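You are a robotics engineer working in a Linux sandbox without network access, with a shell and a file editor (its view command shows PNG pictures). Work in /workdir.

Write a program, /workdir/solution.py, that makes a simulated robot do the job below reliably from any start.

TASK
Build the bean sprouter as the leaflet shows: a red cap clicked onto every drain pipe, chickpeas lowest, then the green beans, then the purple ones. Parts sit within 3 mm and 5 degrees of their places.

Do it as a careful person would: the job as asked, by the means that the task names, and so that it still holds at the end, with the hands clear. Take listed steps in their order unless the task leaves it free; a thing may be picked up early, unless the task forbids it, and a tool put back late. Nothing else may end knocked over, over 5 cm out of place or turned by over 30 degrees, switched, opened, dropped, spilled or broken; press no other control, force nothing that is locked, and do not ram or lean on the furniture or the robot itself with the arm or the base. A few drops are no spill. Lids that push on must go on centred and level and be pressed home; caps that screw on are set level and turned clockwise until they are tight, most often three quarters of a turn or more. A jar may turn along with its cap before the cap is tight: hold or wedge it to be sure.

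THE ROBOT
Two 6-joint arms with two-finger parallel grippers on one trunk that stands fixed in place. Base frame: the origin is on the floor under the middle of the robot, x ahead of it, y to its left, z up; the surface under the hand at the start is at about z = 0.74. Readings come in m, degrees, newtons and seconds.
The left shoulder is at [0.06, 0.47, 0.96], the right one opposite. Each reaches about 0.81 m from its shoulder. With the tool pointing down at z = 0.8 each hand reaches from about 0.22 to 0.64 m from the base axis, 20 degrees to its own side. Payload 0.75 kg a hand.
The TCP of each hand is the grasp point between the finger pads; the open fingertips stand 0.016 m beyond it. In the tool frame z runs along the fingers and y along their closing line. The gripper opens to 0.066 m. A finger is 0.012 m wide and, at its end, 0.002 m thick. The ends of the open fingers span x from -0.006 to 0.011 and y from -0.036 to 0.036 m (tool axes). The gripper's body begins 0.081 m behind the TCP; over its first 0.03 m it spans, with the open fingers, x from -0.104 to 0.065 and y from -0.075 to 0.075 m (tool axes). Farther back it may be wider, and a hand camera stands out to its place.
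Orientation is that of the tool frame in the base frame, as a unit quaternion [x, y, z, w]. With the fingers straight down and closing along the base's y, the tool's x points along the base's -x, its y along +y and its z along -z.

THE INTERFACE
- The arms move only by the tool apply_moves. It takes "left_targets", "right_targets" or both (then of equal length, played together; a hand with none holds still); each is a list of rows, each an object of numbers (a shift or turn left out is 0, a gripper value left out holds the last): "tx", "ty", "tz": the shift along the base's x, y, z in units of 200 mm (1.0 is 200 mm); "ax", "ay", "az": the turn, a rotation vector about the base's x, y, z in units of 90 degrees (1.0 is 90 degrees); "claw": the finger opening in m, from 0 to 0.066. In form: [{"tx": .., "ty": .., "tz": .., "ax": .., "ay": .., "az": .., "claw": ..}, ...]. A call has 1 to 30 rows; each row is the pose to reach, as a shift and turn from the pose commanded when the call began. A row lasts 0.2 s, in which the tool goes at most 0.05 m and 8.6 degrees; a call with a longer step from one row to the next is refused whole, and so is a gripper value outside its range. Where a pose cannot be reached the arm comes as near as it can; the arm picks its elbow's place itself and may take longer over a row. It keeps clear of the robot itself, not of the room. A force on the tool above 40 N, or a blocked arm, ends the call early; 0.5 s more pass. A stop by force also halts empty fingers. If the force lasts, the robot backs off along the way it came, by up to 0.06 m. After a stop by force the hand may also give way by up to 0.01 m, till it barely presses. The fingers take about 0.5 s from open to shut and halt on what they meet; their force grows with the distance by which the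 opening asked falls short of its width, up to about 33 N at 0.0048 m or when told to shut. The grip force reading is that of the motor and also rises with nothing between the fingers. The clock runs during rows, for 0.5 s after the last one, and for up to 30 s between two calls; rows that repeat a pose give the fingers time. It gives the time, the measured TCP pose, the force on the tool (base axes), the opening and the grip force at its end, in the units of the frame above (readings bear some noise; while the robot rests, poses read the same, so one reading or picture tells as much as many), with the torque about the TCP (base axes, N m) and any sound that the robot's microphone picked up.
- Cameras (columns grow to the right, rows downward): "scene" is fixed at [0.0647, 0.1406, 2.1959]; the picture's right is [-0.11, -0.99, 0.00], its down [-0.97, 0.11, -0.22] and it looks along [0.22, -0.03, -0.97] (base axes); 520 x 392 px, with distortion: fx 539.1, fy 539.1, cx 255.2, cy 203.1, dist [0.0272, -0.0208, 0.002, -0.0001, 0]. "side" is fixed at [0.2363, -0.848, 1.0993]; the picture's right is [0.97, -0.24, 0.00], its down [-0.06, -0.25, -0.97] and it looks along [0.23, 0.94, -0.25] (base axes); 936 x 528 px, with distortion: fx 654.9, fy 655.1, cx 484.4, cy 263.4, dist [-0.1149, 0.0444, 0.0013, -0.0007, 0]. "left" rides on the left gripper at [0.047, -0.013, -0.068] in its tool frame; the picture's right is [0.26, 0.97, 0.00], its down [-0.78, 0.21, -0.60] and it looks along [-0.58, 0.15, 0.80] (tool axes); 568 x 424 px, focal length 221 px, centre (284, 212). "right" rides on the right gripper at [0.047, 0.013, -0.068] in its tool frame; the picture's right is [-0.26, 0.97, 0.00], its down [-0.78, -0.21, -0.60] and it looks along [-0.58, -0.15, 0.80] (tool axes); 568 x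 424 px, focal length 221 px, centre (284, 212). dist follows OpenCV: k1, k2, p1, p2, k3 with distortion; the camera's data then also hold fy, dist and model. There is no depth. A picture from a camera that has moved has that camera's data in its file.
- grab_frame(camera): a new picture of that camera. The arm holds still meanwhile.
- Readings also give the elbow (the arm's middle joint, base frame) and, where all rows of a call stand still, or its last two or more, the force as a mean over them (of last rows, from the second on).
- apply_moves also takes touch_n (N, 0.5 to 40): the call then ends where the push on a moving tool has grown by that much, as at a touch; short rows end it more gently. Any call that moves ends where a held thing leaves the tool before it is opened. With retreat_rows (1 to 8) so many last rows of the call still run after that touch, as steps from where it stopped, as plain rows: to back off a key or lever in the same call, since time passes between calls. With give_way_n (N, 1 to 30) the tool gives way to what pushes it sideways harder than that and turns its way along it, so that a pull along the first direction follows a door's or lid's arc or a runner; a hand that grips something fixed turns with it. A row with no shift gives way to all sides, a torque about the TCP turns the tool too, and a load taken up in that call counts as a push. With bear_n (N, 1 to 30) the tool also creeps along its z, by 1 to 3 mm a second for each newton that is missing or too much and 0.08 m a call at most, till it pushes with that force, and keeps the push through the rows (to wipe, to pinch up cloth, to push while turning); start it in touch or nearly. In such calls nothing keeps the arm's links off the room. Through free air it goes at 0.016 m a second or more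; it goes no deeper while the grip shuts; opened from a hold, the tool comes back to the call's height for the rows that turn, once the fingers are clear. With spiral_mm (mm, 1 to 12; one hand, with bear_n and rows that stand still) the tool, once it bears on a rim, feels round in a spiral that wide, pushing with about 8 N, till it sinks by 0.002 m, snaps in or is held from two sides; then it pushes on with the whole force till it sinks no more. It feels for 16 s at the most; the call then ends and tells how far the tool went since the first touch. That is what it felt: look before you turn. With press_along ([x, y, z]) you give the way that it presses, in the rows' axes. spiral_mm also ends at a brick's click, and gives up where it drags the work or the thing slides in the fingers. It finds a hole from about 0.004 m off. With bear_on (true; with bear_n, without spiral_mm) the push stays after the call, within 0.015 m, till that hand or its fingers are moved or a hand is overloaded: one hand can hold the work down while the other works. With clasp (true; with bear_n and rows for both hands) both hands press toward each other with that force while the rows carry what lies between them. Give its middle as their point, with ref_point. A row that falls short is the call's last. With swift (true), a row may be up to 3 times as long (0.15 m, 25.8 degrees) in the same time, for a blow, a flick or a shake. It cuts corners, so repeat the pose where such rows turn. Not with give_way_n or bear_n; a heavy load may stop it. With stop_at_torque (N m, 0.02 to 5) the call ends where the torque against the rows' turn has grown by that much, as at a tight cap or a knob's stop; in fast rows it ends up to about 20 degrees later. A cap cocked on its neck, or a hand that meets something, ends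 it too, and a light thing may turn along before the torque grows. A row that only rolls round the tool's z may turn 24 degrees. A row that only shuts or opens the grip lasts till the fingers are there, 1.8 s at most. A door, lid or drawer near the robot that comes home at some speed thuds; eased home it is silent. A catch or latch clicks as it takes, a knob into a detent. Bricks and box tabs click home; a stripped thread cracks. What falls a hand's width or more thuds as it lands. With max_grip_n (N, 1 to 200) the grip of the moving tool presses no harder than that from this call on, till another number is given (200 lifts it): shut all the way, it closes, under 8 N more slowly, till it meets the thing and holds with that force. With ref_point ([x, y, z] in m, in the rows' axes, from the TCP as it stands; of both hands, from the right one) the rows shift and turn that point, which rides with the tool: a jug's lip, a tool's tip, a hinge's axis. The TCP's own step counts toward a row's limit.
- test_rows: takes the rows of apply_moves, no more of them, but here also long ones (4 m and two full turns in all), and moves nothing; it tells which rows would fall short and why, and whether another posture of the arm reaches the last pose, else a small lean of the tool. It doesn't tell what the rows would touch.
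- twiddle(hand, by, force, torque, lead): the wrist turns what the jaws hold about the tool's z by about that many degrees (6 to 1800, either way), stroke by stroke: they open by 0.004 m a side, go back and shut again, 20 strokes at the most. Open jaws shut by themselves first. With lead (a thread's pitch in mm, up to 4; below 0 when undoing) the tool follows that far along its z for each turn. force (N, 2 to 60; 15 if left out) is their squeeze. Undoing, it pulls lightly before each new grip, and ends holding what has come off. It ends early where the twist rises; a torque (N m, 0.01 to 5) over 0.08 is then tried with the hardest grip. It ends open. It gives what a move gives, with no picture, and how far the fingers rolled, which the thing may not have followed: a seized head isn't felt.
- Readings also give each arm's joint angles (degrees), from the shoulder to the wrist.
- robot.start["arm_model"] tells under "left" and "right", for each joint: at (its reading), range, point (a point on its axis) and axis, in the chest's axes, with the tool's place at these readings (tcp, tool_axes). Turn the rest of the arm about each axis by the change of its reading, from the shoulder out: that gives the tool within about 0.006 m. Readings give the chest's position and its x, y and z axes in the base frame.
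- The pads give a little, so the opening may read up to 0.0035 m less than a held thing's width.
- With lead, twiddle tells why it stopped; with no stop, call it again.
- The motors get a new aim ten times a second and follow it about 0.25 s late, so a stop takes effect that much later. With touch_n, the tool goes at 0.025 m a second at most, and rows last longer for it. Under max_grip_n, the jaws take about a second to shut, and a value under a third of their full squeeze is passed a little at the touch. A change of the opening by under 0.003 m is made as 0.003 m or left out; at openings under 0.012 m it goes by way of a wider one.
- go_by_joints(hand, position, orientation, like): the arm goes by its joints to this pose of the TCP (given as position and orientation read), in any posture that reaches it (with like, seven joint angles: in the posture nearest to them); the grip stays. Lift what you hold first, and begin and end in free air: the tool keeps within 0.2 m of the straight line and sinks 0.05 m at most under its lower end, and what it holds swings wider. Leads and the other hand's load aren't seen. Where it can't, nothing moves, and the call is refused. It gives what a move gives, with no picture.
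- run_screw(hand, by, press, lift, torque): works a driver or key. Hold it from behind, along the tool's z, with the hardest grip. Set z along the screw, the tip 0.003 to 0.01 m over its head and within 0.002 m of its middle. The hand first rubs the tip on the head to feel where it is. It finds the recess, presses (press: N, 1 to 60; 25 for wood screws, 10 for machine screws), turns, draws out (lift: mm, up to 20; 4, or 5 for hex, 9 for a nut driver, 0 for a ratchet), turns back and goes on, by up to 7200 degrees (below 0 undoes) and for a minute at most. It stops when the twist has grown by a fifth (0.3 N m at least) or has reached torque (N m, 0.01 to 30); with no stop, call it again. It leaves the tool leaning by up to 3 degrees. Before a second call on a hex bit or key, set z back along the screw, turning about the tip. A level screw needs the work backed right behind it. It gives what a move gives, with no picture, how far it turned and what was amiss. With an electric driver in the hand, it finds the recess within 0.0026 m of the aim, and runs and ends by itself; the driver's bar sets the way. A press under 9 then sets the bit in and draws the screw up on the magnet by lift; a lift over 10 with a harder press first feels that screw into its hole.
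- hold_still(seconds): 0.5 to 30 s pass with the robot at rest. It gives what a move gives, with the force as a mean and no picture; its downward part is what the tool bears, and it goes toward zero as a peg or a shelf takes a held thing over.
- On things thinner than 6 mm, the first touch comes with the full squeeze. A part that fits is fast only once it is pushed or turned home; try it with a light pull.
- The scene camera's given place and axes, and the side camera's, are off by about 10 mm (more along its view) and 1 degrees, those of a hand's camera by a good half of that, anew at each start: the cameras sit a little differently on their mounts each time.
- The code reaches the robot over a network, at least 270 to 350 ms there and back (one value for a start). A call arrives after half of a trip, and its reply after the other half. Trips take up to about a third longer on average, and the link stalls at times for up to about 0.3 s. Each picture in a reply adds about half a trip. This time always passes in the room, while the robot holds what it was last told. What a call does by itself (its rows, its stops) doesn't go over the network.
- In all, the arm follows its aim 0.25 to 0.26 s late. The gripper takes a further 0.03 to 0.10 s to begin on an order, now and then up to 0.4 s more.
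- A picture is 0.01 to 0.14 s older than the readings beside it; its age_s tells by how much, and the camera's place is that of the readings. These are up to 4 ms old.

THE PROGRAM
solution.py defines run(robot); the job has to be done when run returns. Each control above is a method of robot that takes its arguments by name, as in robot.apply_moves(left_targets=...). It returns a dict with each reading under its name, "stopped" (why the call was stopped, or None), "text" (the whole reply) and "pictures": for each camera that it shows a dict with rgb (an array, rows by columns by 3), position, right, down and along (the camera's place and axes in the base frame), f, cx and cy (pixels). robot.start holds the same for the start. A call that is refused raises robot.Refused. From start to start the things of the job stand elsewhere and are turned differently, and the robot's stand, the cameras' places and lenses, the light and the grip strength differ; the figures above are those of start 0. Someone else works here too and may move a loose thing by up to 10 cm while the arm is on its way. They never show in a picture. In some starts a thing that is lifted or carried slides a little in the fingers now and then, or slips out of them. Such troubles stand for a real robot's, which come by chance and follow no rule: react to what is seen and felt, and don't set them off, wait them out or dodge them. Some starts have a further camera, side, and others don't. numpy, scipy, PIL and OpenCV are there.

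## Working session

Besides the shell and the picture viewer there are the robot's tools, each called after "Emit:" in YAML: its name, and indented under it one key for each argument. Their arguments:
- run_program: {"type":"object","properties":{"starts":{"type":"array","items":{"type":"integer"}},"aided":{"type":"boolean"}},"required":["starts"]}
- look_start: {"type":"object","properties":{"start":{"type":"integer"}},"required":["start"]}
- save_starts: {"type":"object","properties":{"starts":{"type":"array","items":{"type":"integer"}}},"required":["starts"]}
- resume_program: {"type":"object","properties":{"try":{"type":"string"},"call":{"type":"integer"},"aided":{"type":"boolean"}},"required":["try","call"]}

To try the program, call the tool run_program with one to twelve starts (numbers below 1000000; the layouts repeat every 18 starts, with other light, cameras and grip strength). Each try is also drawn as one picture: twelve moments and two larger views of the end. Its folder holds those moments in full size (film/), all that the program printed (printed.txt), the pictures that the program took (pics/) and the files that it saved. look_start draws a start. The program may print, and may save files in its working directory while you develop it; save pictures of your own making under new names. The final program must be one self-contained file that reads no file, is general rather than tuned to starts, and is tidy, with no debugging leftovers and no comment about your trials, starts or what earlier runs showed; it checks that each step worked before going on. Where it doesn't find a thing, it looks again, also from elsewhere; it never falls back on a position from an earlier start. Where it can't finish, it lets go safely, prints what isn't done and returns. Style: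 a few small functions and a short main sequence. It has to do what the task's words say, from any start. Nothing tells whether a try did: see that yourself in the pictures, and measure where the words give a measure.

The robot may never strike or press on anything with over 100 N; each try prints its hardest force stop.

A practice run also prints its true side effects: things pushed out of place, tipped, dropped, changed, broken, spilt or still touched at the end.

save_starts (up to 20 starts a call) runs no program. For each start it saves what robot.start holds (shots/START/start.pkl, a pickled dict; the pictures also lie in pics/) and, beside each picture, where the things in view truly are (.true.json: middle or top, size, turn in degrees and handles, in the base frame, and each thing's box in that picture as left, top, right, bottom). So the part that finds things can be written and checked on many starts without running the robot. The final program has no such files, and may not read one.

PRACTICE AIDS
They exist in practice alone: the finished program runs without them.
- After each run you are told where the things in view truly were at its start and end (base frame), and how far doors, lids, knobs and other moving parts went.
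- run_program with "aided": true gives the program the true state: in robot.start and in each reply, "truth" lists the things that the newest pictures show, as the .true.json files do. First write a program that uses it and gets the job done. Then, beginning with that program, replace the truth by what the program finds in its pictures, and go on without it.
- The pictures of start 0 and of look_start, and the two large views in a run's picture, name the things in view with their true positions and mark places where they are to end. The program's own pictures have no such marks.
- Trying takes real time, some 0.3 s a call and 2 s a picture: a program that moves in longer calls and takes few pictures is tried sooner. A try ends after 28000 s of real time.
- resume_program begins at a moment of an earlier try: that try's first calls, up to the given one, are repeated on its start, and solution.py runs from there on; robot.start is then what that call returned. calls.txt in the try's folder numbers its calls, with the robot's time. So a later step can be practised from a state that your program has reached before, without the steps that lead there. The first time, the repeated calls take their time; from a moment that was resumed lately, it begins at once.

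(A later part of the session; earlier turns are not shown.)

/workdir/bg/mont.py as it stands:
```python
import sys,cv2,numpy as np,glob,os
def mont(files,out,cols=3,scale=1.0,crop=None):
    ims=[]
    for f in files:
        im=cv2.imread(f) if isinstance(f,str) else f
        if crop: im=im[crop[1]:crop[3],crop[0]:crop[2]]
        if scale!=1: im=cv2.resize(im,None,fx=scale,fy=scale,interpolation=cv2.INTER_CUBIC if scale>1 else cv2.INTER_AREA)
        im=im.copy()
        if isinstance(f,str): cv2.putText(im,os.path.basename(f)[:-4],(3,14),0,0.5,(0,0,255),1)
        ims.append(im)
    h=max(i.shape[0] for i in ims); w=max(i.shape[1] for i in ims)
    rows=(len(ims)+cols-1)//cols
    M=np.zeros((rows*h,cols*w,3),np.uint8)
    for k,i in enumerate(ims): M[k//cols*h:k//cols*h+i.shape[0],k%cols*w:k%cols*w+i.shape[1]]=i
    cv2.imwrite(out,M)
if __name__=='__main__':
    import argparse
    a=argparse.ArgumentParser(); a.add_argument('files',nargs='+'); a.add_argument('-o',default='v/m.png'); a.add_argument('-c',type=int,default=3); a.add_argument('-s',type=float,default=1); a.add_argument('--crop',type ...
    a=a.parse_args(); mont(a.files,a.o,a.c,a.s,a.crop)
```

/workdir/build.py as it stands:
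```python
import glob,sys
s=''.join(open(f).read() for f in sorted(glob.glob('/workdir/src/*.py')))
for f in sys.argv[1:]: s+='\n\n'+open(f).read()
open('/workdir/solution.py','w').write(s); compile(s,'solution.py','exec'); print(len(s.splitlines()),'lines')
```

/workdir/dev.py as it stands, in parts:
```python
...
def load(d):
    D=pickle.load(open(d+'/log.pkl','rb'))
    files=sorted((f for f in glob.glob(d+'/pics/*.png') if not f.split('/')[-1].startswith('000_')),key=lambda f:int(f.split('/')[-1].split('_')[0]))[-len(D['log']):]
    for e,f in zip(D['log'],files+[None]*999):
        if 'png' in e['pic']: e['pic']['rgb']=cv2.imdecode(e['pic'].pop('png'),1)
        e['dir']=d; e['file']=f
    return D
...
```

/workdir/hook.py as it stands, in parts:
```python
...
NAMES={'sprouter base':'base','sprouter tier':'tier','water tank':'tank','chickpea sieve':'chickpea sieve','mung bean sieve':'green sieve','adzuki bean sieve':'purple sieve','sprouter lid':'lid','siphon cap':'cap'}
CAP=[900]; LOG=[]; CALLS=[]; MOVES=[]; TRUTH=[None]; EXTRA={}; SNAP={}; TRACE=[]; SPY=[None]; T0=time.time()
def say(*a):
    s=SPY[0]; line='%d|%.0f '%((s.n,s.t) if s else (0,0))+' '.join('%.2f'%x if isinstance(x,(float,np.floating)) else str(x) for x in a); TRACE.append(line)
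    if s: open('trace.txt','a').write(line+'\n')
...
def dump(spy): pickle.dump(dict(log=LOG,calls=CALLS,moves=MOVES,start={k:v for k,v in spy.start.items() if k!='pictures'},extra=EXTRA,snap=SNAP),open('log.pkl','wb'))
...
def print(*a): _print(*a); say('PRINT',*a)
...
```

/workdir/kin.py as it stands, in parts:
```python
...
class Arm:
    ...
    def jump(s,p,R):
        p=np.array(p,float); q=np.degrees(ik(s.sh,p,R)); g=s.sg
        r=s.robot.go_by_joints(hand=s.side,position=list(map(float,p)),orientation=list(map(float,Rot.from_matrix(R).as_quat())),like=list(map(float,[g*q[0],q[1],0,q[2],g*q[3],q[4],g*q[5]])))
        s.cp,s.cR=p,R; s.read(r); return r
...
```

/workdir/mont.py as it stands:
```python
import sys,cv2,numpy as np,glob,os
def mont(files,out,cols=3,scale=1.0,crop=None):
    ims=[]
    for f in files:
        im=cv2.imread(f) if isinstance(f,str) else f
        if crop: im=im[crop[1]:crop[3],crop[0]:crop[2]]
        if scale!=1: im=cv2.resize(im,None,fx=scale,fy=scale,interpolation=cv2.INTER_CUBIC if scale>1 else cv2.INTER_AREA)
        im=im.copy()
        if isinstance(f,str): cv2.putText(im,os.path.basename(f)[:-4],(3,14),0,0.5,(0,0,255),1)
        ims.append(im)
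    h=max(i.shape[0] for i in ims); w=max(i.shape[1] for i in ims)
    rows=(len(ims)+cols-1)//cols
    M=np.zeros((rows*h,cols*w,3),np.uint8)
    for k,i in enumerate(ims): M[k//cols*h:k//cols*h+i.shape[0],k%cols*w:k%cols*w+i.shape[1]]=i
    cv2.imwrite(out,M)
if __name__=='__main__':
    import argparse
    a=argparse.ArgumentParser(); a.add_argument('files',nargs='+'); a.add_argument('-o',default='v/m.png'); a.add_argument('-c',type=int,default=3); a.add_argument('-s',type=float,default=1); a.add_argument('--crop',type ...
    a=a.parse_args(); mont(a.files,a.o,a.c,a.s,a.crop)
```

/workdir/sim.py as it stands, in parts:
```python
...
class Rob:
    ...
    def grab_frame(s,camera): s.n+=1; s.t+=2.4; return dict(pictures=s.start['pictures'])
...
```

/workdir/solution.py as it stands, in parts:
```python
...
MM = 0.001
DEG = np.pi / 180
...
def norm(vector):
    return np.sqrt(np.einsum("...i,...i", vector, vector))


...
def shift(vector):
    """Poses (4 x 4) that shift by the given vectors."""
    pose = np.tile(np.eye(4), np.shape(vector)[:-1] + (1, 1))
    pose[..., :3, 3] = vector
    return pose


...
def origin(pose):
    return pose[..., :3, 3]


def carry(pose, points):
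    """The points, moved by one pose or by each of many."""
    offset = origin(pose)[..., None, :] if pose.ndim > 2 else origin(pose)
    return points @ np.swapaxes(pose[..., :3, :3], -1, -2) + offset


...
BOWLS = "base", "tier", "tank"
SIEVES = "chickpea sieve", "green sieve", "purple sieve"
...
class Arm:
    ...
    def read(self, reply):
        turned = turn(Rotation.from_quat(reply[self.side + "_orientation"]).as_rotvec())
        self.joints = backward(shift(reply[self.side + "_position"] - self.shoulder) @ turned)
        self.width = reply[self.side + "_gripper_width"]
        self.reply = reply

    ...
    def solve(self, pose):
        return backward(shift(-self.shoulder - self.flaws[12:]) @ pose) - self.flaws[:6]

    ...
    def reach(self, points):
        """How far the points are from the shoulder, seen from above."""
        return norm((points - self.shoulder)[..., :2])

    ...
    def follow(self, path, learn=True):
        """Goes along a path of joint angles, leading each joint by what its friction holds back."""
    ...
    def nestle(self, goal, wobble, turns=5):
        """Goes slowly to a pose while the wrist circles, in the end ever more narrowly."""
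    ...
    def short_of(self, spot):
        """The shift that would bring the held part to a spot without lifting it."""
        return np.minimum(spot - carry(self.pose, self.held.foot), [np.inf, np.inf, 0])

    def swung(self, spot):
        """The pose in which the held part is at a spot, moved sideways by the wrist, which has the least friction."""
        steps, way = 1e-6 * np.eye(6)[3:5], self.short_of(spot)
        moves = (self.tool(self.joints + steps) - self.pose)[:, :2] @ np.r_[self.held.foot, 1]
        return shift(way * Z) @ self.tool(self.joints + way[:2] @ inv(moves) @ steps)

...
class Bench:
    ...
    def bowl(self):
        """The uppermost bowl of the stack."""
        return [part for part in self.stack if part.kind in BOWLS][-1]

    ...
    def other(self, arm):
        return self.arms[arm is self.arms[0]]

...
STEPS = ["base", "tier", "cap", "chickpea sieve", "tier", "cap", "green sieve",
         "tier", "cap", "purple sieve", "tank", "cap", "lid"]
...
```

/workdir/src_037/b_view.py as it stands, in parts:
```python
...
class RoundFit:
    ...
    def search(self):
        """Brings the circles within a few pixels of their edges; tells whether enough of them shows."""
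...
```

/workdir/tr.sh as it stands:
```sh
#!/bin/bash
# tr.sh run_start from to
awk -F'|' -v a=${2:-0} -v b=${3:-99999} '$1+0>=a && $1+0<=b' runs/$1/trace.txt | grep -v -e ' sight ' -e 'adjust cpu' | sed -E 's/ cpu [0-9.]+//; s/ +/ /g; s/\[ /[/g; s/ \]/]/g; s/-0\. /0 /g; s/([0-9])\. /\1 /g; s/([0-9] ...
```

View /workdir/runs/037_start265/film.png

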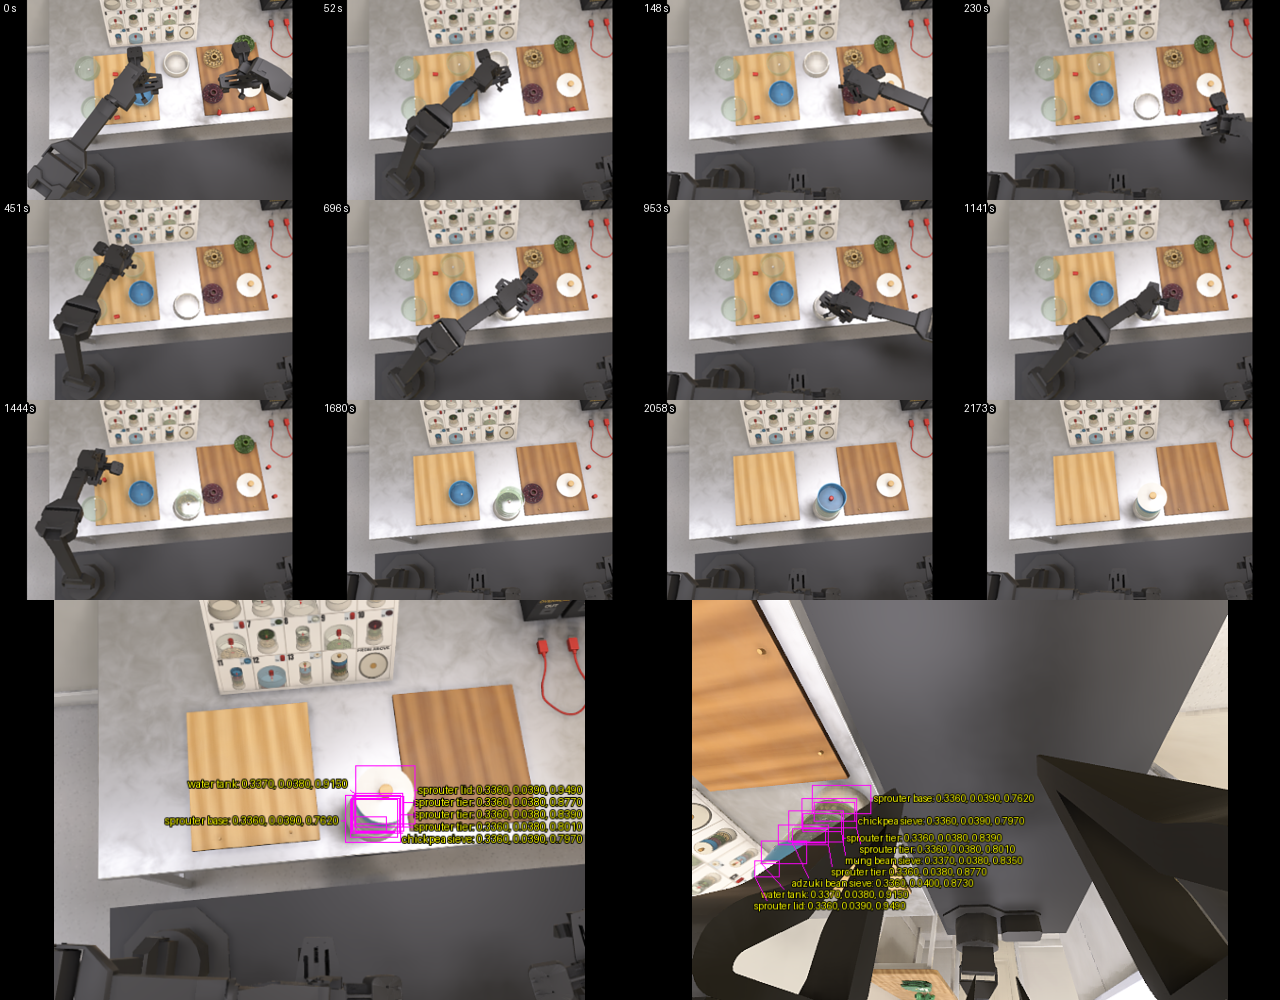

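```bash
cd /workdir && export OMP_NUM_THREADS=1 OPENBLAS_NUM_THREADS=1 && cat t71.py | cut -c1-260; cat dev.py | cut -c1-240; cat pv.py | cut -c1-240; cat t92.py | cut -c1-240
```

```text
exec(open('dev.py').read())
for d in sys.argv[1:]:
    D=pickle.load(open('runs/'+d+'/log.pkl','rb'))
    snaps={n:pickle.loads(s) for n,s in D['snap'].items()}
    ns=[n for n in sorted(snaps) if snaps[n]['stack'] and snaps[n]['tag']!='mount']+[9999]
    print(d); known={}; b0=None
    for a,b in zip(ns,ns[1:]):
        # truth between the step's start and its mount
        m=min([n for n in snaps if a<n<b and snaps[n]['tag']=='mount']+[b]); ax=snaps[a]['stack'][0]['foot']
        for e in D['log']:
            if a<=e['n']<=m:
                for t in e['truth'] or []:
                    c=np.array(t['centre'])*1000
                    if t['name'] in NAMES and NAMES[t['name']]!='cap' and norm((c-ax*1000)[:2])<25 and c[2]<1000*snaps[a]['stack'][-1]['foot'][2]+30 or t['name']=='sprouter base': known[(NAMES[t['name']][:4],int(round(c[2]/4))*4)]=c[:2]
        base=[v for k,v in known.items() if k[0]=='base'][-1]; b0=base if b0 is None else b0
        print('  before %-8s'%snaps[a]['tag'][:8],'base',base-b0,'sway',snaps[m if m in snaps else a]['sway'][1][:2]/MM,*['%s%s'%(k[0][:2],v-base) for k,v in sorted(known.items(),key=lambda kv:kv[0][1]) if k[0]!='base'])
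import glob,pickle,json,sys,time
for f in sorted(glob.glob('/workdir/src/*.py'))+['/workdir/hook.py']: exec(compile(open(f).read(),f,'exec'))
import builtins; print=builtins.print
from mont import mont
def load(d):
    D=pickle.load(open(d+'/log.pkl','rb'))
    files=sorted((f for f in glob.glob(d+'/pics/*.png') if not f.split('/')[-1].startswith('000_')),key=lambda f:int(f.split('/')[-1].split('_')[0]))[-len(D['log']):]
    for e,f in zip(D['log'],files+[None]*999):
        if 'png' in e['pic']: e['pic']['rgb']=cv2.imdecode(e['pic'].pop('png'),1)
        e['dir']=d; e['file']=f
    return D
def eview(e):
    if 'rgb' not in e['pic']: e['pic']['rgb']=cv2.imread(e['file'])[:,:,::-1]
    return View(e['pic'],e['pose'] if 'pose' in e else camera_pose(e['pic']),e.get('joints'))
class Fake:
    def __init__(s,start): s.start=start
def draw(view,parts,scale=1,crop=None,points=None):
    im=cv2.resize(view.rgb[:,:,::-1].astype(np.uint8),None,fx=scale,fy=scale,interpolation=cv2.INTER_CUBIC)
    for p in parts:
        P=p.outline(40 if p.kind!='cap' else 16)[0]; uv=view.project(P); ok=~p.hides(P,view.eye) if p.kind!='cap' else np.ones(uv.shape[:2],bool)
        for u in uv[ok]: cv2.circle(im,tuple(np.clip((u+.5)*scale-.5,-99,9999).round().astype(int)),1,(255,0,255) if p.kind!='cap' else (0,255,0),-1)
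    if points is not None:
        for u in view.project(points): cv2.circle(im,tuple(np.clip((u+.5)*scale-.5,-99,9999).round().astype(int)),1,(0,255,255),-1)
    if crop is not None: im=im[max(crop[1],0)*scale:crop[3]*scale,max(crop[0],0)*scale:crop[2]*scale]
    return im
"""pv.py run n1 n2 ... : montage of logged pictures with fits"""
exec(open('dev.py').read())
ims=[]; D=None; sc=float(sys.argv[1]); cols=int(sys.argv[2])
for a in sys.argv[3:]:
    if '_' in a: D=load('runs/'+a); E={e['n']:e for e in D['log']}; continue
    e=E[int(a)]; v=eview(e); parts=[Part(**e['fit'])] if e.get('fit') else []
    if e.get('held'): parts.append(Part(**e['held']).moved(e['tool']))
    im=draw(v,parts if '-' not in a else []); cv2.putText(im,a+' '+e['tag'],(5,15),0,.5,(0,255,255),1); ims.append(cv2.resize(im,(568,424)))
mont(ims,'v/m.png',cols,sc)
import pickle,glob,numpy as np
np.set_printoptions(precision=1,suppress=True,linewidth=200)
H=[.762,.801,.839,.877,.915]; R={}
for d in sorted(glob.glob('runs/03[012]*_start*')):
    D=pickle.load(open(d+'/log.pkl','rb')); marks=sorted((n,pickle.loads(s)['tag'],len(pickle.loads(s)['stack'])) for n,s in D['snap'].items()); marks=[m for m in marks if m[1]!='mount']
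    last={}
    for e in D['log']:
        if not e['truth']: continue
        k=max([m[2] for m in marks if m[0]<=e['n']],default=0)
        for t in e['truth']:
            if t['name'] in('sprouter base','sprouter tier','water tank'):
                for i,h in enumerate(H):
                    if abs(t['centre'][2]-h)<.0015 and (i or t['name']=='sprouter base'): last[i]=np.array(t['centre'][:2])*1e3
        if e['cam']=='scene' and k>1: R.setdefault(k,{})[d]=np.array([last.get(i,[np.nan]*2) for i in range(5)])
for k in sorted(R):
    A=np.array(list(R[k].values())); rel=A[:,1:]-A[:,:1]
    prev=np.array([R[k][d][0]-R[k-1][d][0] for d in R[k] if d in R.get(k-1,{})] or [[0,0]])
    print(k,len(A),'mean',np.nanmean(rel,0).round(1).tolist(),'rms',np.sqrt(np.nanmean((rel**2).sum(-1),0)),'base moved',prev.mean(0),np.sqrt((prev**2).sum(1).mean()).round(1))
```

```bash
cd /workdir && awk '$2>400 && $2<1180 && $4=="grab_frame"{printf "%s:%d ",$1,$2}' runs/037_start265/calls.txt; echo; ls runs/037_start265/pics | grep png | sed -n 45,105p | tr '\n' ' '
```

```text
152:417 154:422 160:434 163:441 169:453 173:465 177:475 179:479 185:491 188:499 196:521 198:526 204:538 207:545 213:557 217:570 221:580 223:585 228:595 231:602 241:635 243:639 250:653 253:661 259:673 263:686 267:696 269:700 274:710 277:717 288:752 290:756 296:768 299:776 305:787 309:797 311:802 313:808 316:813 318:820 323:835 328:847 330:852 335:862 338:869 347:903 349:908 354:918 357:926 363:939 367:953 371:964 373:968 378:978 381:985 391:1021 394:1027 396:1033 398:1038 403:1049 407:1058 413:1072 417:1083 421:1093 423:1097 429:1110 432:1117 443:1148 446:1158 451:1173 
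156_scene.png 158_left.png 163_right.png 167_left.png 169_left.png 175_left.png 178_left.png 186_left.png 188_left.png 195_left.png 198_left.png 205_left.png 209_right.png 214_left.png 216_left.png 222_left.png 225_left.png 234_left.png 236_left.png 243_left.png 246_left.png 253_left.png 257_right.png 261_left.png 263_left.png 269_left.png 272_left.png 283_left.png 285_left.png 292_left.png 296_left.png 302_left.png 306_right.png 311_left.png 313_left.png 318_left.png 321_left.png 333_left.png 335_left.png 341_left.png 345_left.png 351_left.png 355_left.png 357_left.png 359_left.png 362_scene.png 364_left.png 369_right.png 374_left.png 376_left.png 382_left.png 385_left.png 395_left.png 397_left.png 402_left.png 405_left.png 411_left.png 416_right.png 420_left.png 422_left.png 427_left.png 
```

```bash
cd /workdir && export OMP_NUM_THREADS=1 OPENBLAS_NUM_THREADS=1 && python3 - <<'E'
import cv2
from mont import mont
ims=[]
for n in '167_left 178_left 186_left 188_left 205_left 225_left 234_left 236_left 283_left 333_left 395_left 443_left'.split():
    import glob
    f=glob.glob('runs/037_start265/pics/%s.png'%n)
    if f:
        im=cv2.imread(f[0]); cv2.putText(im,n,(5,20),0,.7,(0,255,255),2); ims.append(im)
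mont(ims,'v/m.png',4,.62)
E
python3 t71.py 036_start217 036_start224 036_start231 036_start232 036_start250 036_start228 | sed -E 's/ +/ /g; s/\[ /[/g; s/\.([] ])/\1/g; s/-0([] ])/0\1/g'
```

```text
036_start217
 before tier base [0 0] sway [0 0]
 before cap base [-1 0] sway [-0.2 -0.6] ti[0 -1]
 before chickpea base [-1 0] sway [-0.4 -0.8] ti[-1 -1]
 before tier base [-2 -1] sway [0.1 0.7] ch[1 1] ti[1 1]
 before cap base [-2 -1] sway [-0.3 -0.1] ch[0 1] ti[0 1] ti[1 0]
 before green si base [-2 -1] sway [0.5 -0.7] ch[0 1] ti[0 1] ti[1 0]
 before tier base [-2 -1] sway [-0.4 -0.8] ch[0 0] ti[0 -1] gr[0 0] ti[0 0]
 before cap base [0 -1] sway [-1.2 -0.5] ch[-1 0] ti[-2 0] gr[-3 1] ti[-3 0] ti[-3 0]
 before purple s base [0 -1] sway [-0.7 0.8] ch[-1 0] ti[-2 0] gr[-3 1] ti[-3 0] ti[-2 1]
 before tank base [0 -1] sway [0.1 -1.2] ch[-1 1] ti[-1 0] gr[-1 0] ti[-1 0] pu[-1 1] ti[-1 0]
 before cap base [0 -1] sway [-0.1 0.1] ch[-1 1] ti[-1 0] gr[-1 0] ti[-1 0] pu[-1 1] ti[-2 0] ta[-2 1]
 before lid base [0 -1] sway [-0.2 1.2] ch[-1 1] ti[-1 0] gr[-1 0] ti[-1 0] pu[-1 1] ti[-2 0] ta[-2 2]
036_start224
 before tier base [0 0] sway [0 0]
 before cap base [0 1] sway [0.2 0.1] ti[1 -2]
 before chickpea base [0 1] sway [-0.4 0.2] ti[0 -1]
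 before tier base [1 0] sway [0.4 -0.1] ch[-1 0] ti[0 0]
 before cap base [1 0] sway [0.8 -0.6] ch[-1 0] ti[0 0] ti[0 -1]
 before green si base [1 0] sway [-1 0.7] ch[-1 0] ti[0 1] ti[-1 0]
 before tier base [1 0] sway [0.8 -1.4] ch[-1 -1] ti[0 -1] gr[1 -1] ti[0 -1]
 before cap base [1 0] sway [-1.1 2 ] ch[-2 0] ti[-1 0] gr[-1 2] ti[-1 1] ti[-1 1]
 before purple s base [1 0] sway [-0.5 2.1] ch[-2 0] ti[-1 0] gr[1 1] ti[0 1] ti[0 1]
 before tank base [1 0] sway [-0.4 0 ] ch[-2 0] ti[-1 0] gr[2 0] ti[1 -1] pu[0 -1] ti[0 -1]
 before cap base [1 0] sway [-0.8 0.3] ch[-2 0] ti[-1 0] gr[1 -1] ti[0 -1] pu[-1 0] ti[-1 0] ta[-1 -1]
 before lid base [1 0] sway [-1.1 -0.5] ch[-2 0] ti[-1 0] gr[1 -1] ti[0 -1] pu[-1 0] ti[-1 0] ta[-1 -1]
036_start231
 before tier base [0 0] sway [0 0]
 before cap base [0 1] sway [0.5 0.2] ti[1 -1]
 before chickpea base [0 1] sway [0.1 0 ] ti[0 -2]
 before tier base [-1 0] sway [0.2 -0.3] ch[0 0] ti[1 0]
 before cap base [0 0] sway [1.1 0.1] ch[-1 0] ti[0 0] ti[1 0]
 before green si base [0 1] sway [-0.6 1.4] ch[-1 1] ti[0 1] ti[0 1]
 before tier base [0 1] sway [-0.2 0 ] ch[0 0] ti[0 0] gr[0 -1] ti[0 -1]
 before cap base [0 1] sway [0 -0.3] ch[0 -1] ti[0 -1] gr[-1 0] ti[-1 0] ti[0 -1]
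 before purple s base [0 1] sway [0.2 1 ] ch[0 -1] ti[0 -1] gr[-1 0] ti[0 0] ti[1 0]
 before tank base [0 1] sway [0.5 1 ] ch[0 0] ti[1 0] gr[0 0] ti[0 0] pu[2 1] ti[1 0]
 before cap base [0 1] sway [1.6 0.1] ch[0 0] ti[1 0] gr[2 0] ti[2 0] pu[3 0] ti[2 -1] ta[2 -1]
 before lid base [0 1] sway [1.4 -1 ] ch[0 -1] ti[1 -1] gr[1 -2] ti[1 -2] pu[2 -1] ti[1 -2] ta[1 -2]
036_start232
 before tier base [0 0] sway [0 0]
 before cap base [0 1] sway [0 -0.2] ti[1 -1]
 before chickpea base [0 1] sway [0.3 0.1] ti[1 -1]
 before tier base [0 0] sway [0.3 -0.7] ch[0 0] ti[1 -1]
 before cap base [0 0] sway [-0.1 0 ] ch[-1 0] ti[0 0] ti[1 0]
 before green si base [0 0] sway [-1.2 1.3] ch[-1 1] ti[0 0] ti[0 1]
 before tier base [0 -1] sway [0.5 -0.1] ch[0 1] ti[0 0] gr[0 1] ti[1 1]
 before cap base [0 -1] sway [0.5 -0.9] ch[0 2] ti[1 1] gr[0 0] ti[1 1] ti[2 1]
 before purple s base [0 -1] sway [-1.1 0.5] ch[0 2] ti[1 1] gr[0 0] ti[1 1] ti[0 1]
 before tank base [0 -1] sway [0.2 0.5] ch[0 2] ti[0 1] gr[0 1] ti[0 1] pu[2 2] ti[1 1]
 before cap base [0 -1] sway [-0.4 1.3] ch[0 2] ti[0 1] gr[0 1] ti[1 1] pu[1 3] ti[0 2] ta[1 2]
 before lid base [0 -1] sway [-0.9 1.1] ch[0 2] ti[0 1] gr[0 2] ti[1 2] pu[2 4] ti[1 3] ta[0 2]
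036_start250
 before tier base [0 0] sway [0 0]
 before cap base [0 1] sway [0 0.5] ti[0 -1]
 before chickpea base [0 1] sway [0.2 -0.1] ti[0 -1]
 before tier base [-1 1] sway [-0.3 0.9] ch[0 0] ti[0 0]
 before cap base [-1 1] sway [0.1 0 ] ch[0 0] ti[0 0] ti[1 0]
 before green si base [-1 1] sway [-0.1 1.3] ch[0 0] ti[1 1] ti[1 1]
 before tier base [-1 2] sway [-0.3 -0.5] ch[0 -1] ti[1 -1] gr[1 0] ti[1 -1]
 before cap base [-1 2] sway [-0.4 0.1] ch[0 -2] ti[0 -1] gr[1 1] ti[0 0] ti[1 -1]
 before purple s base [-1 2] sway [-0.4 1.8] ch[0 -2] ti[0 -1] gr[1 1] ti[0 0] ti[0 0]
 before tank base [-1 2] sway [-0.3 -1.2] ch[0 -2] ti[0 -2] gr[0 -1] ti[0 -2] pu[0 -1] ti[0 -3]
 before cap base [-1 2] sway [-0.6 -0.2] ch[0 -2] ti[1 -2] gr[2 -2] ti[1 -3] pu[0 -1] ti[0 -2] ta[1 -2]
 before lid base [-1 2] sway [-0.1 1.2] ch[0 -2] ti[1 -2] gr[2 -2] ti[1 -3] pu[0 0] ti[1 -1] ta[1 -1]
036_start228
 before tier base [0 0] sway [0 0]
 before cap base [-1 0] sway [-0.2 0.7] ti[1 0]
 before chickpea base [-1 -1] sway [0.1 -0.3] ti[1 0]
 before tier base [0 -2] sway [-0.2 -0.3] ch[-2 2] ti[-1 1]
 before cap base [-1 -1] sway [-0.7 0.4] ch[-2 1] ti[-1 1] ti[-1 0]
 before green si base [-1 -1] sway [-0.4 0.7] ch[-2 1] ti[-1 0] ti[-1 1]
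 before tier base [-1 -1] sway [0.2 1.1] ch[-1 2] ti[0 2] gr[1 3] ti[0 2]
 before cap base [-1 -1] sway [0.1 0.9] ch[-1 2] ti[0 2] gr[1 3] ti[0 1] ti[0 2]
 before purple s base [-1 -1] sway [1.4 1.8] ch[-1 2] ti[0 2] gr[1 4] ti[1 2] ti[1 3]
 before tank base [-1 -1] sway [0.1 0.4] ch[-2 1] ti[-1 1] gr[-1 2] ti[-1 1] pu[0 2] ti[0 1]
 before cap base [-1 -1] sway [-0.1 1.1] ch[-1 1] ti[0 0] gr[0 3] ti[-1 1] pu[0 3] ti[0 2] ta[0 2]
 before lid base [-1 -1] sway [-1.4 -0.4] ch[-1 1] ti[0 0] gr[0 3] ti[-1 1] pu[0 3] ti[0 2] ta[-1 1]
```

View /workdir/v/m.png

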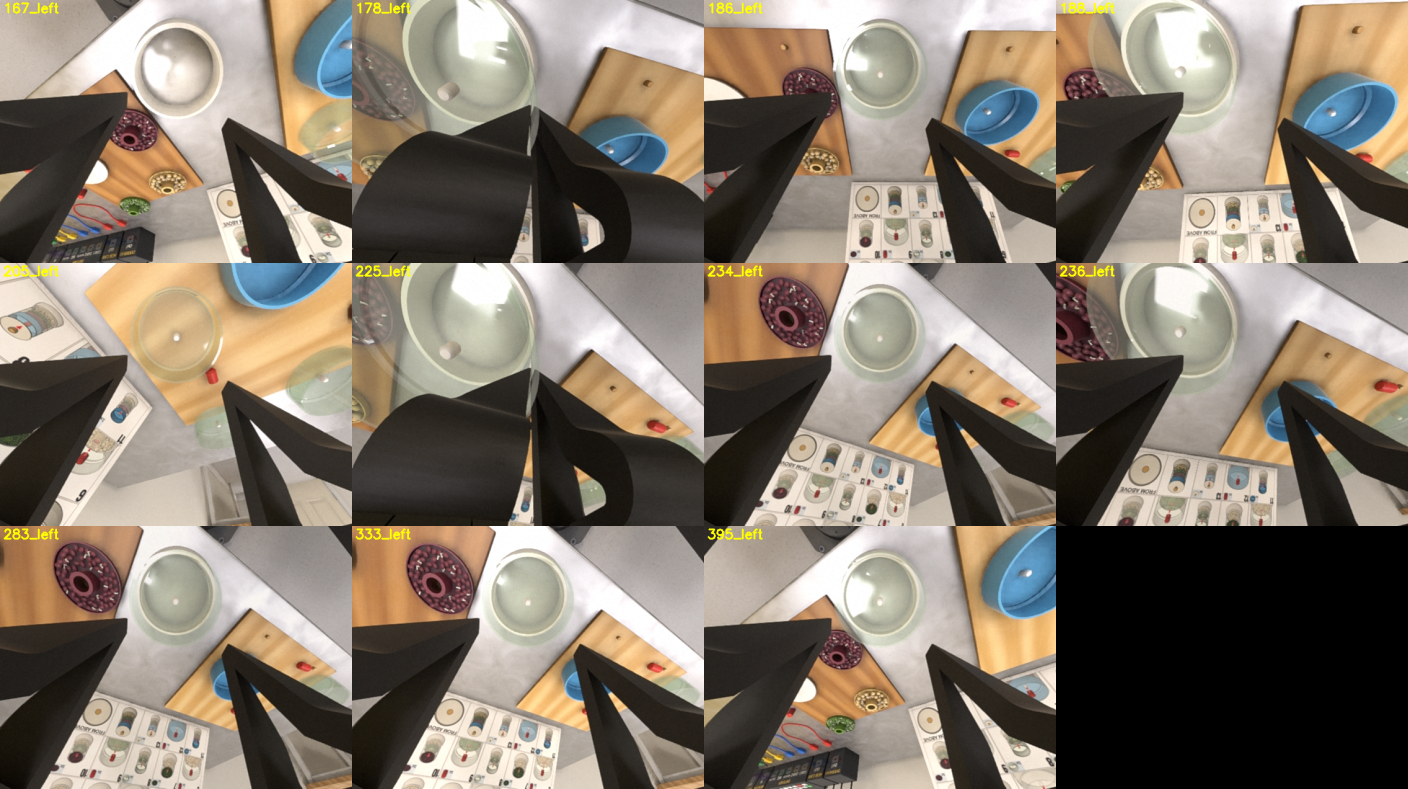

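```bash
cd /workdir && export OMP_NUM_THREADS=1 OPENBLAS_NUM_THREADS=1 && cat > t97.py <<'E'
import pickle,glob,re,numpy as np
np.set_printoptions(precision=2,suppress=True,linewidth=200)
miss=[];jump=[];seq=[]
for d in sorted(glob.glob('runs/036_start*')):
    for l in open(d+'/trace.txt'):
        m=re.search(r'down 10 \[([^]]*)\]',l)
        if m: miss.append([float(x) for x in m.group(1).split()])
    C=pickle.load(open(d+'/log.pkl','rb'))['calls']
    for i,c in enumerate(C):
        if 'grip' in c['stack'] and 'mount' in c['stack']:
            side='left' if 'left_targets' in c['kw'] else 'right'
            P=[np.array(k['r'][side+'_position'])*1e3 for k in C[i-5:i+1]]
            long=len(C[i-1]['kw'][side+'_targets'])>15 and all('centre' in k['stack'] for k in C[i-4:i]) and side=='right'
            jump.append(np.r_[P[-1]-P[-2],long])
miss=np.array(miss); jump=np.array(jump)
print('miss after circles',len(miss),miss.mean(0),miss.std(0),np.sqrt((miss[:,:2]**2).sum(1).mean()))
print('jump in release',len(jump),jump[:,:3].mean(0),jump[:,:3].std(0)); j=jump[jump[:,3]>0]; print(len(j),j[:,:3].mean(0),j[:,:3].std(0))
E
python3 t97.py; ./tr.sh 036_start228 395 440 200
```

```text
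miss after circles 48 [0.1  0.13 0.76] [0.59 0.75 1.46] 0.971682389809894
jump in release 144 [ 0.   -0.07  0.17] [0.3  0.38 0.44]
49 [ 0.01 -0.15  0.12] [0.33 0.41 0.43]
396 down [0.5 -1 -0.3] [-0.2 -0.1 -0] False
398 !! apply_moves None ['heard: snap']
398 press 2 [-0.8 0 -0.7] [0 0.2 -0] True 17.10
400 down 5 [0.1 -0.6 -0.8] [0 0 -0] F [0.1, -0.2, -1.7]
401 grip 24.77 25.10
402 release (([336.9, -12.1, 857.5]), ([0.1, -1.4, 2.5]), 'F', [0.1, -0.2, -1.7])
402 DONE cap real 2012
402 STEP purple sieve
407 refit right True purple sieve [368 -217 765] lean 0.2 q 0.65 err [0.2 -0.8 -1.1] tilt 0 moved [-1.9 0.6 -1.1] 
407 plan purple sieve 0.50 right tilt 0
411 refit left True tier [337 -10 878] lean 0.2 q 0.55 err [0.4 0.3 0.7] tilt 0 moved [0.7 1.1 0.7] TRUE rel [0 0 0] tilt 0
411 stack moved [0.5 1.1 0]
415 refit right True tier [339 -10 878] lean 0.5 q 0.59 err [1.7 -0.5 0.6] tilt 0 moved [1.6 -0.9 0.6] TRUE rel [0 0 0] tilt 0
415 stack moved [1.2 -0.7 0]
415 sway [1.4 1.8] true [1 3]
418 refit right True purple sieve [369 -217 765] lean 0.1 q 0.62 err [0.5 -1 -0.8] tilt 0 moved [0.4 -0.1 0.2] 
419 settle 0 [0.6 0.3 0.7] [0.1 -0.1 0]
420 settle 0 [0.2 0.4 1.9] [0 0.1 -0]
421 grip 0.00 27.00
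423 held purple sieve [369 -217 825] lean 0.6 q 0.68 err [0.2 -0.4 0.2] tilt 0 shift [-0.9 -0.3 -1.6] [0.8 0 0] w 27.00
426 held purple sieve [338 -11 905] lean 0.1 q 0.75 err [0.3 0 0.7] tilt 1 shift [-0.1 0 -0] [0 0 0] w 27.00
426 stack moved [-1.1 0.1 0]
426 line tilt 1 True tier [337 -10 877] lean 0.1 q 0.62 err [0.5 -0.3 0.3] tilt 0 moved [-1.1 0.1 0.3] TRUE rel [1 -1 35] tilt 1 est [0.8 -0.7 35.3]
428 settle 2 [-0.8 0.6 -1.2] [0 0 -0.2]
430 down 5 [0.8 1.1 1.4] [0.3 0 -0.3] F [3.2, 5.7, 6.1]
432 down 5 [0 0.3 1.8] [0.1 -0.1 -0] F [-0.7, -0.7, 0.1]
436 down 10 [-0.1 0.6 -0.2] [0.2 0 0.1] F [0.4, -1.9, -0.7]
437 grip 37.71 38.10
438 release (([336.2, -11.1, 859.8]), ([-1.2, -0.7, 4.8]), 'F', [0.4, -1.9, -0.7])
440 refit right True purple sieve [337 -11 873] lean 0.5 q 0.69 err [0.6 0 0] tilt 0 moved [0.5 0 -0.8] TRUE rel [0 1 4] tilt 0
440 DONE purple sieve real 2381
440 STEP tank
```

```bash
cd /workdir && export OMP_NUM_THREADS=1 OPENBLAS_NUM_THREADS=1 && cat > t98.py <<'E'
import numpy as np
np.set_printoptions(precision=2,suppress=True,linewidth=200)
rng=np.random.default_rng(0); N=300
def run(rows,joints,noise=.5,cerr=1.2,base_extra=1.0,mu=.35,batch=21):
    """rows: commanded offsets in mm; joints = number of plays between held part and base"""
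    p=1.4
    X=np.zeros((joints+1,N,2))
    for j in range(joints-1,-1,-1):
        a=rng.uniform(0,7,N); X[j]=X[j+1]+p*np.sqrt(rng.uniform(.2,1,N))[:,None]*np.c_[np.cos(a),np.sin(a)]
    c=rng.normal(size=(N,2))*cerr/1.41; d=X[0].copy(); f=d.copy(); band=np.array([.35,.7]); prev=d.copy(); B=X[-1].copy()
    for i,r in enumerate(np.r_[rows,[[0,0]]*3]):
        if i%batch==0: nz=rng.normal(size=(N,2))*noise/1.41
        goal=c+r+nz
        for s in np.linspace(0,1,9)[1:]:
            u=prev+(goal-prev)*s; f+=(u-f)*.2
            d=np.clip(d,f-band,f+band)
            want=d.copy()
            off=want-B; n=np.hypot(*off.T)[:,None]; lim=joints*p
            over=np.maximum(n-lim,0); want=want-off/np.maximum(n,1e-9)*np.minimum(over,base_extra)
            move=want-X[0]; X[0]=want
            for j in range(1,joints+1):
                o=X[j-1]-X[j]; n=np.hypot(*o.T)[:,None]; nn=o/np.maximum(n,1e-9); push=np.maximum(n-p,0)
                tang=move-(move*nn).sum(1,keepdims=True)*nn; tn=np.hypot(*tang.T)[:,None]
                move=nn*push+tang/np.maximum(tn,1e-9)*np.minimum(tn,mu*push); X[j]=X[j]+move
            B=X[-1]
        prev=goal
    rms=lambda v:np.sqrt((v**2).sum(-1).mean(-1))
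    return rms(X[0]-X[1]),rms(X[:-1]-X[-1]),np.percentile(np.hypot(*(X[:-1]-X[-1]).transpose(2,0,1)).max(0),95)
def pat(kind,A,turns,per=8,hold=.5):
    s=np.linspace(0,1,per*turns+1)[1:,None]; w=A*np.minimum(s*10,(1-s)/(1-hold)).clip(0,1); th=2*np.pi*turns*s
    if kind=='circle': return w*np.sin(th+[0,1.6])
    if kind=='line': return w*np.sin(th)*[1,0]
    if kind=='rose': return w*np.sin(th)*np.cos(th/4+[0,np.pi/2])
    if kind=='rose3': return w*np.sin(th)*np.cos(th/6+[0,np.pi/2])
    if kind=='cross': return w*np.sin(th)*(((th-1e-6)//(2*np.pi)+[0,1])%2)
for joints in (2,3,4):
    print('joints',joints)
    for kind,A,turns,hold in [('circle',3.8,10,.5),('line',3.8,10,.5),('rose',3.8,10,.5),('cross',3.8,10,.5),('rose',3.8,10,.1),('circle',7,14,.1),('line',7,14,.1),('rose',7,14,.1),('rose3',7,14,.1),('cross',7,14,.1),('rose',9,14,.1),('line',9,14,.1)]:
        a,b,c=run(pat(kind,A,turns,hold=hold),joints); print('  %-7s A %.1f turns %d hold %.1f  in its bowl %.2f'%(kind,A,turns,hold,a),'vs base',b,'95%% %.2f'%c)
E
python3 t98.py
```

```text
joints 2
  circle  A 3.8 turns 10 hold 0.5  in its bowl 0.56 vs base [0.73 0.25] 95% 1.27
  line    A 3.8 turns 10 hold 0.5  in its bowl 0.62 vs base [0.73 0.51] 95% 1.19
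  rose    A 3.8 turns 10 hold 0.5  in its bowl 0.68 vs base [0.63 0.66] 95% 1.18
  cross   A 3.8 turns 10 hold 0.5  in its bowl 0.63 vs base [0.67 0.45] 95% 1.12
  rose    A 3.8 turns 10 hold 0.1  in its bowl 0.60 vs base [0.8  0.77] 95% 1.38
  circle  A 7.0 turns 14 hold 0.1  in its bowl 0.49 vs base [0.65 0.53] 95% 1.17
  line    A 7.0 turns 14 hold 0.1  in its bowl 0.59 vs base [0.69 0.53] 95% 1.16
  rose    A 7.0 turns 14 hold 0.1  in its bowl 0.65 vs base [0.66 0.59] 95% 1.17
  rose3   A 7.0 turns 14 hold 0.1  in its bowl 0.61 vs base [0.62 0.68] 95% 1.21
  cross   A 7.0 turns 14 hold 0.1  in its bowl 0.64 vs base [0.66 0.48] 95% 1.14
  rose    A 9.0 turns 14 hold 0.1  in its bowl 0.54 vs base [0.64 0.57] 95% 1.15
  line    A 9.0 turns 14 hold 0.1  in its bowl 0.64 vs base [0.71 0.62] 95% 1.20
joints 3
  circle  A 3.8 turns 10 hold 0.5  in its bowl 0.58 vs base [0.65 0.54 0.61] 95% 1.22
  line    A 3.8 turns 10 hold 0.5  in its bowl 0.64 vs base [1.05 0.95 0.86] 95% 1.81
  rose    A 3.8 turns 10 hold 0.5  in its bowl 0.70 vs base [1.07 1.09 0.97] 95% 1.89
  cross   A 3.8 turns 10 hold 0.5  in its bowl 0.68 vs base [0.95 0.93 0.84] 95% 1.68
  rose    A 3.8 turns 10 hold 0.1  in its bowl 0.56 vs base [1.18 1.18 0.97] 95% 2.15
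  circle  A 7.0 turns 14 hold 0.1  in its bowl 0.46 vs base [0.66 0.66 0.69] 95% 1.34
  line    A 7.0 turns 14 hold 0.1  in its bowl 0.60 vs base [0.7  0.63 0.53] 95% 1.23
  rose    A 7.0 turns 14 hold 0.1  in its bowl 0.66 vs base [0.61 0.7  0.71] 95% 1.28
  rose3   A 7.0 turns 14 hold 0.1  in its bowl 0.63 vs base [0.66 0.65 0.73] 95% 1.29
  cross   A 7.0 turns 14 hold 0.1  in its bowl 0.67 vs base [0.66 0.6  0.46] 95% 1.28
  rose    A 9.0 turns 14 hold 0.1  in its bowl 0.56 vs base [0.64 0.71 0.7 ] 95% 1.39
  line    A 9.0 turns 14 hold 0.1  in its bowl 0.64 vs base [0.77 0.68 0.59] 95% 1.46
joints 4
  circle  A 3.8 turns 10 hold 0.5  in its bowl 0.58 vs base [1.14 1.1  1.14 1.03] 95% 1.96
  line    A 3.8 turns 10 hold 0.5  in its bowl 0.65 vs base [1.12 1.12 1.14 0.97] 95% 2.06
  rose    A 3.8 turns 10 hold 0.5  in its bowl 0.71 vs base [1.28 1.33 1.26 0.92] 95% 2.39
  cross   A 3.8 turns 10 hold 0.5  in its bowl 0.66 vs base [1.25 1.26 1.21 0.89] 95% 2.28
  rose    A 3.8 turns 10 hold 0.1  in its bowl 0.59 vs base [1.34 1.33 1.15 0.98] 95% 2.47
  circle  A 7.0 turns 14 hold 0.1  in its bowl 0.49 vs base [0.56 0.61 0.66 0.4 ] 95% 1.26
  line    A 7.0 turns 14 hold 0.1  in its bowl 0.61 vs base [0.85 0.78 0.74 0.56] 95% 1.61
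  rose    A 7.0 turns 14 hold 0.1  in its bowl 0.65 vs base [0.71 0.71 0.75 0.71] 95% 1.42
  rose3   A 7.0 turns 14 hold 0.1  in its bowl 0.62 vs base [0.72 0.76 0.79 0.83] 95% 1.51
  cross   A 7.0 turns 14 hold 0.1  in its bowl 0.69 vs base [0.64 0.64 0.62 0.45] 95% 1.27
  rose    A 9.0 turns 14 hold 0.1  in its bowl 0.55 vs base [0.67 0.65 0.83 0.64] 95% 1.44
  line    A 9.0 turns 14 hold 0.1  in its bowl 0.66 vs base [0.75 0.74 0.69 0.57] 95% 1.42
```

```bash
cd /workdir && export OMP_NUM_THREADS=1 OPENBLAS_NUM_THREADS=1 && cat > x11.py <<'E'
# experiment: self-centring strokes
STEPS[:]=[k for k in STEPS if k!='cap']; CAP[0]=2500
def secure_caps(bench): pass
RNG=np.random.default_rng(5); BENCH=[None]; EXTRA['rock']=[]
def rock(arm,goal,stroke,wobble,turns):
    share=np.linspace(0,1,8*turns+1)[1:,None]
    path=arm.joints+np.minimum(share/0.3,1)*(arm.solve(goal)-arm.joints)
    width=np.minimum(share*12,(1-share)/0.8).clip(0,1)
    path[:,[0,4]]+=width*[stroke/arm.reach(origin(goal)),wobble]*np.sin(2*np.pi*turns*share+[0,1.6])
    arm.follow(path,learn=False)
KNOWN={}
def state(arm,bench,look=True):
    T=[]
    if look:
        for cam in (bench.other(arm).side,'scene'): T+=bench.robot.grab_frame(camera=cam)['truth']
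        T+=[]
    else: T=arm.reply.get('truth') or []
    S={}
    for t in T:
        c=np.array(t['centre'])*1000
        if t['name'] in NAMES and NAMES[t['name']]!='cap' and norm((c-bench.bowl.foot*1000)[:2])<30:
            k=NAMES[t['name']]; k='t%d'%round((c[2]-763)/38) if k=='tier' else k[:5]; S[k]=np.r_[c,t.get('tilt',0)]
    return S
_centre=centre
def centre(arm,spot):
    bench=BENCH[0]; kind=arm.held.kind
    _centre(arm,spot)
    if kind not in(*SIEVES,'lid'): return
    bench.robot.grab_frame(camera=arm.side)
    S=state(arm,bench); say('ROCK start',kind,S); S2=state(arm,bench,False); say(' reply has',list(S2))
    try:
        for v in [0,1,2,3]*3:
            if 'base' not in S or kind[:5] not in S: say('unseen',list(S)); here=spot.copy()
            else: here=carry(arm.pose,arm.held.foot)-(S[kind[:5]]-S['base'])[:3]*MM; here[2]=spot[2]
            a,b=RNG.uniform(0,7,2); push=np.array([np.cos(a),np.sin(a),0])*(2+1.2*sum(p.kind in BOWLS for p in bench.stack))*MM; err=np.array([np.cos(b),np.sin(b),0])*1.8*MM
            arm.nestle(shift(arm.short_of(here+push))@arm.pose,0.4*DEG,2)
            arm.nestle(shift(arm.short_of(here+err))@arm.pose,0.4*DEG,2)
            S0=state(arm,bench,False); n0=bench.robot.n
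            if v==0: arm.nestle(arm.swung(here+err),1.1*DEG,10)
            if v==1: rock(arm,arm.swung(here+err),7*MM,1.2*DEG,10)
            if v==2: rock(arm,arm.swung(here+err),10*MM,1.2*DEG,13)
            if v==3: rock(arm,arm.swung(here+err),10*MM,1.9*DEG,13)
            S=state(arm,bench)
            EXTRA['rock'].append(dict(kind=kind,v=v,S0=S0,S=S,err=err/MM,z=(carry(arm.pose,arm.held.foot)-spot)[2]/MM+1,F=[c['r'][arm.side+'_force'] for c in CALLS if c['n']>n0],side=arm.side))
            say('ROCK',kind,v,*['%s%s'%(k,x-S['base']*[1,1,0,0]) for k,x in sorted(S.items(),key=lambda kv:kv[1][2]) if 'base' in S])
    except Failed as e: say('ROCK failed',e); raise
    dump(bench.robot)
_mount=mount
def mount(arm,bench): BENCH[0]=bench; return _mount(arm,bench)
E
python3 build.py hook.py x11.py && python3 -c "
g={}; exec(compile(open('solution.py').read(),'s','exec'),g); print(g['STEPS'])"
```

```text
1840 lines
['base', 'tier', 'chickpea sieve', 'tier', 'green sieve', 'tier', 'purple sieve', 'tank', 'lid']
```

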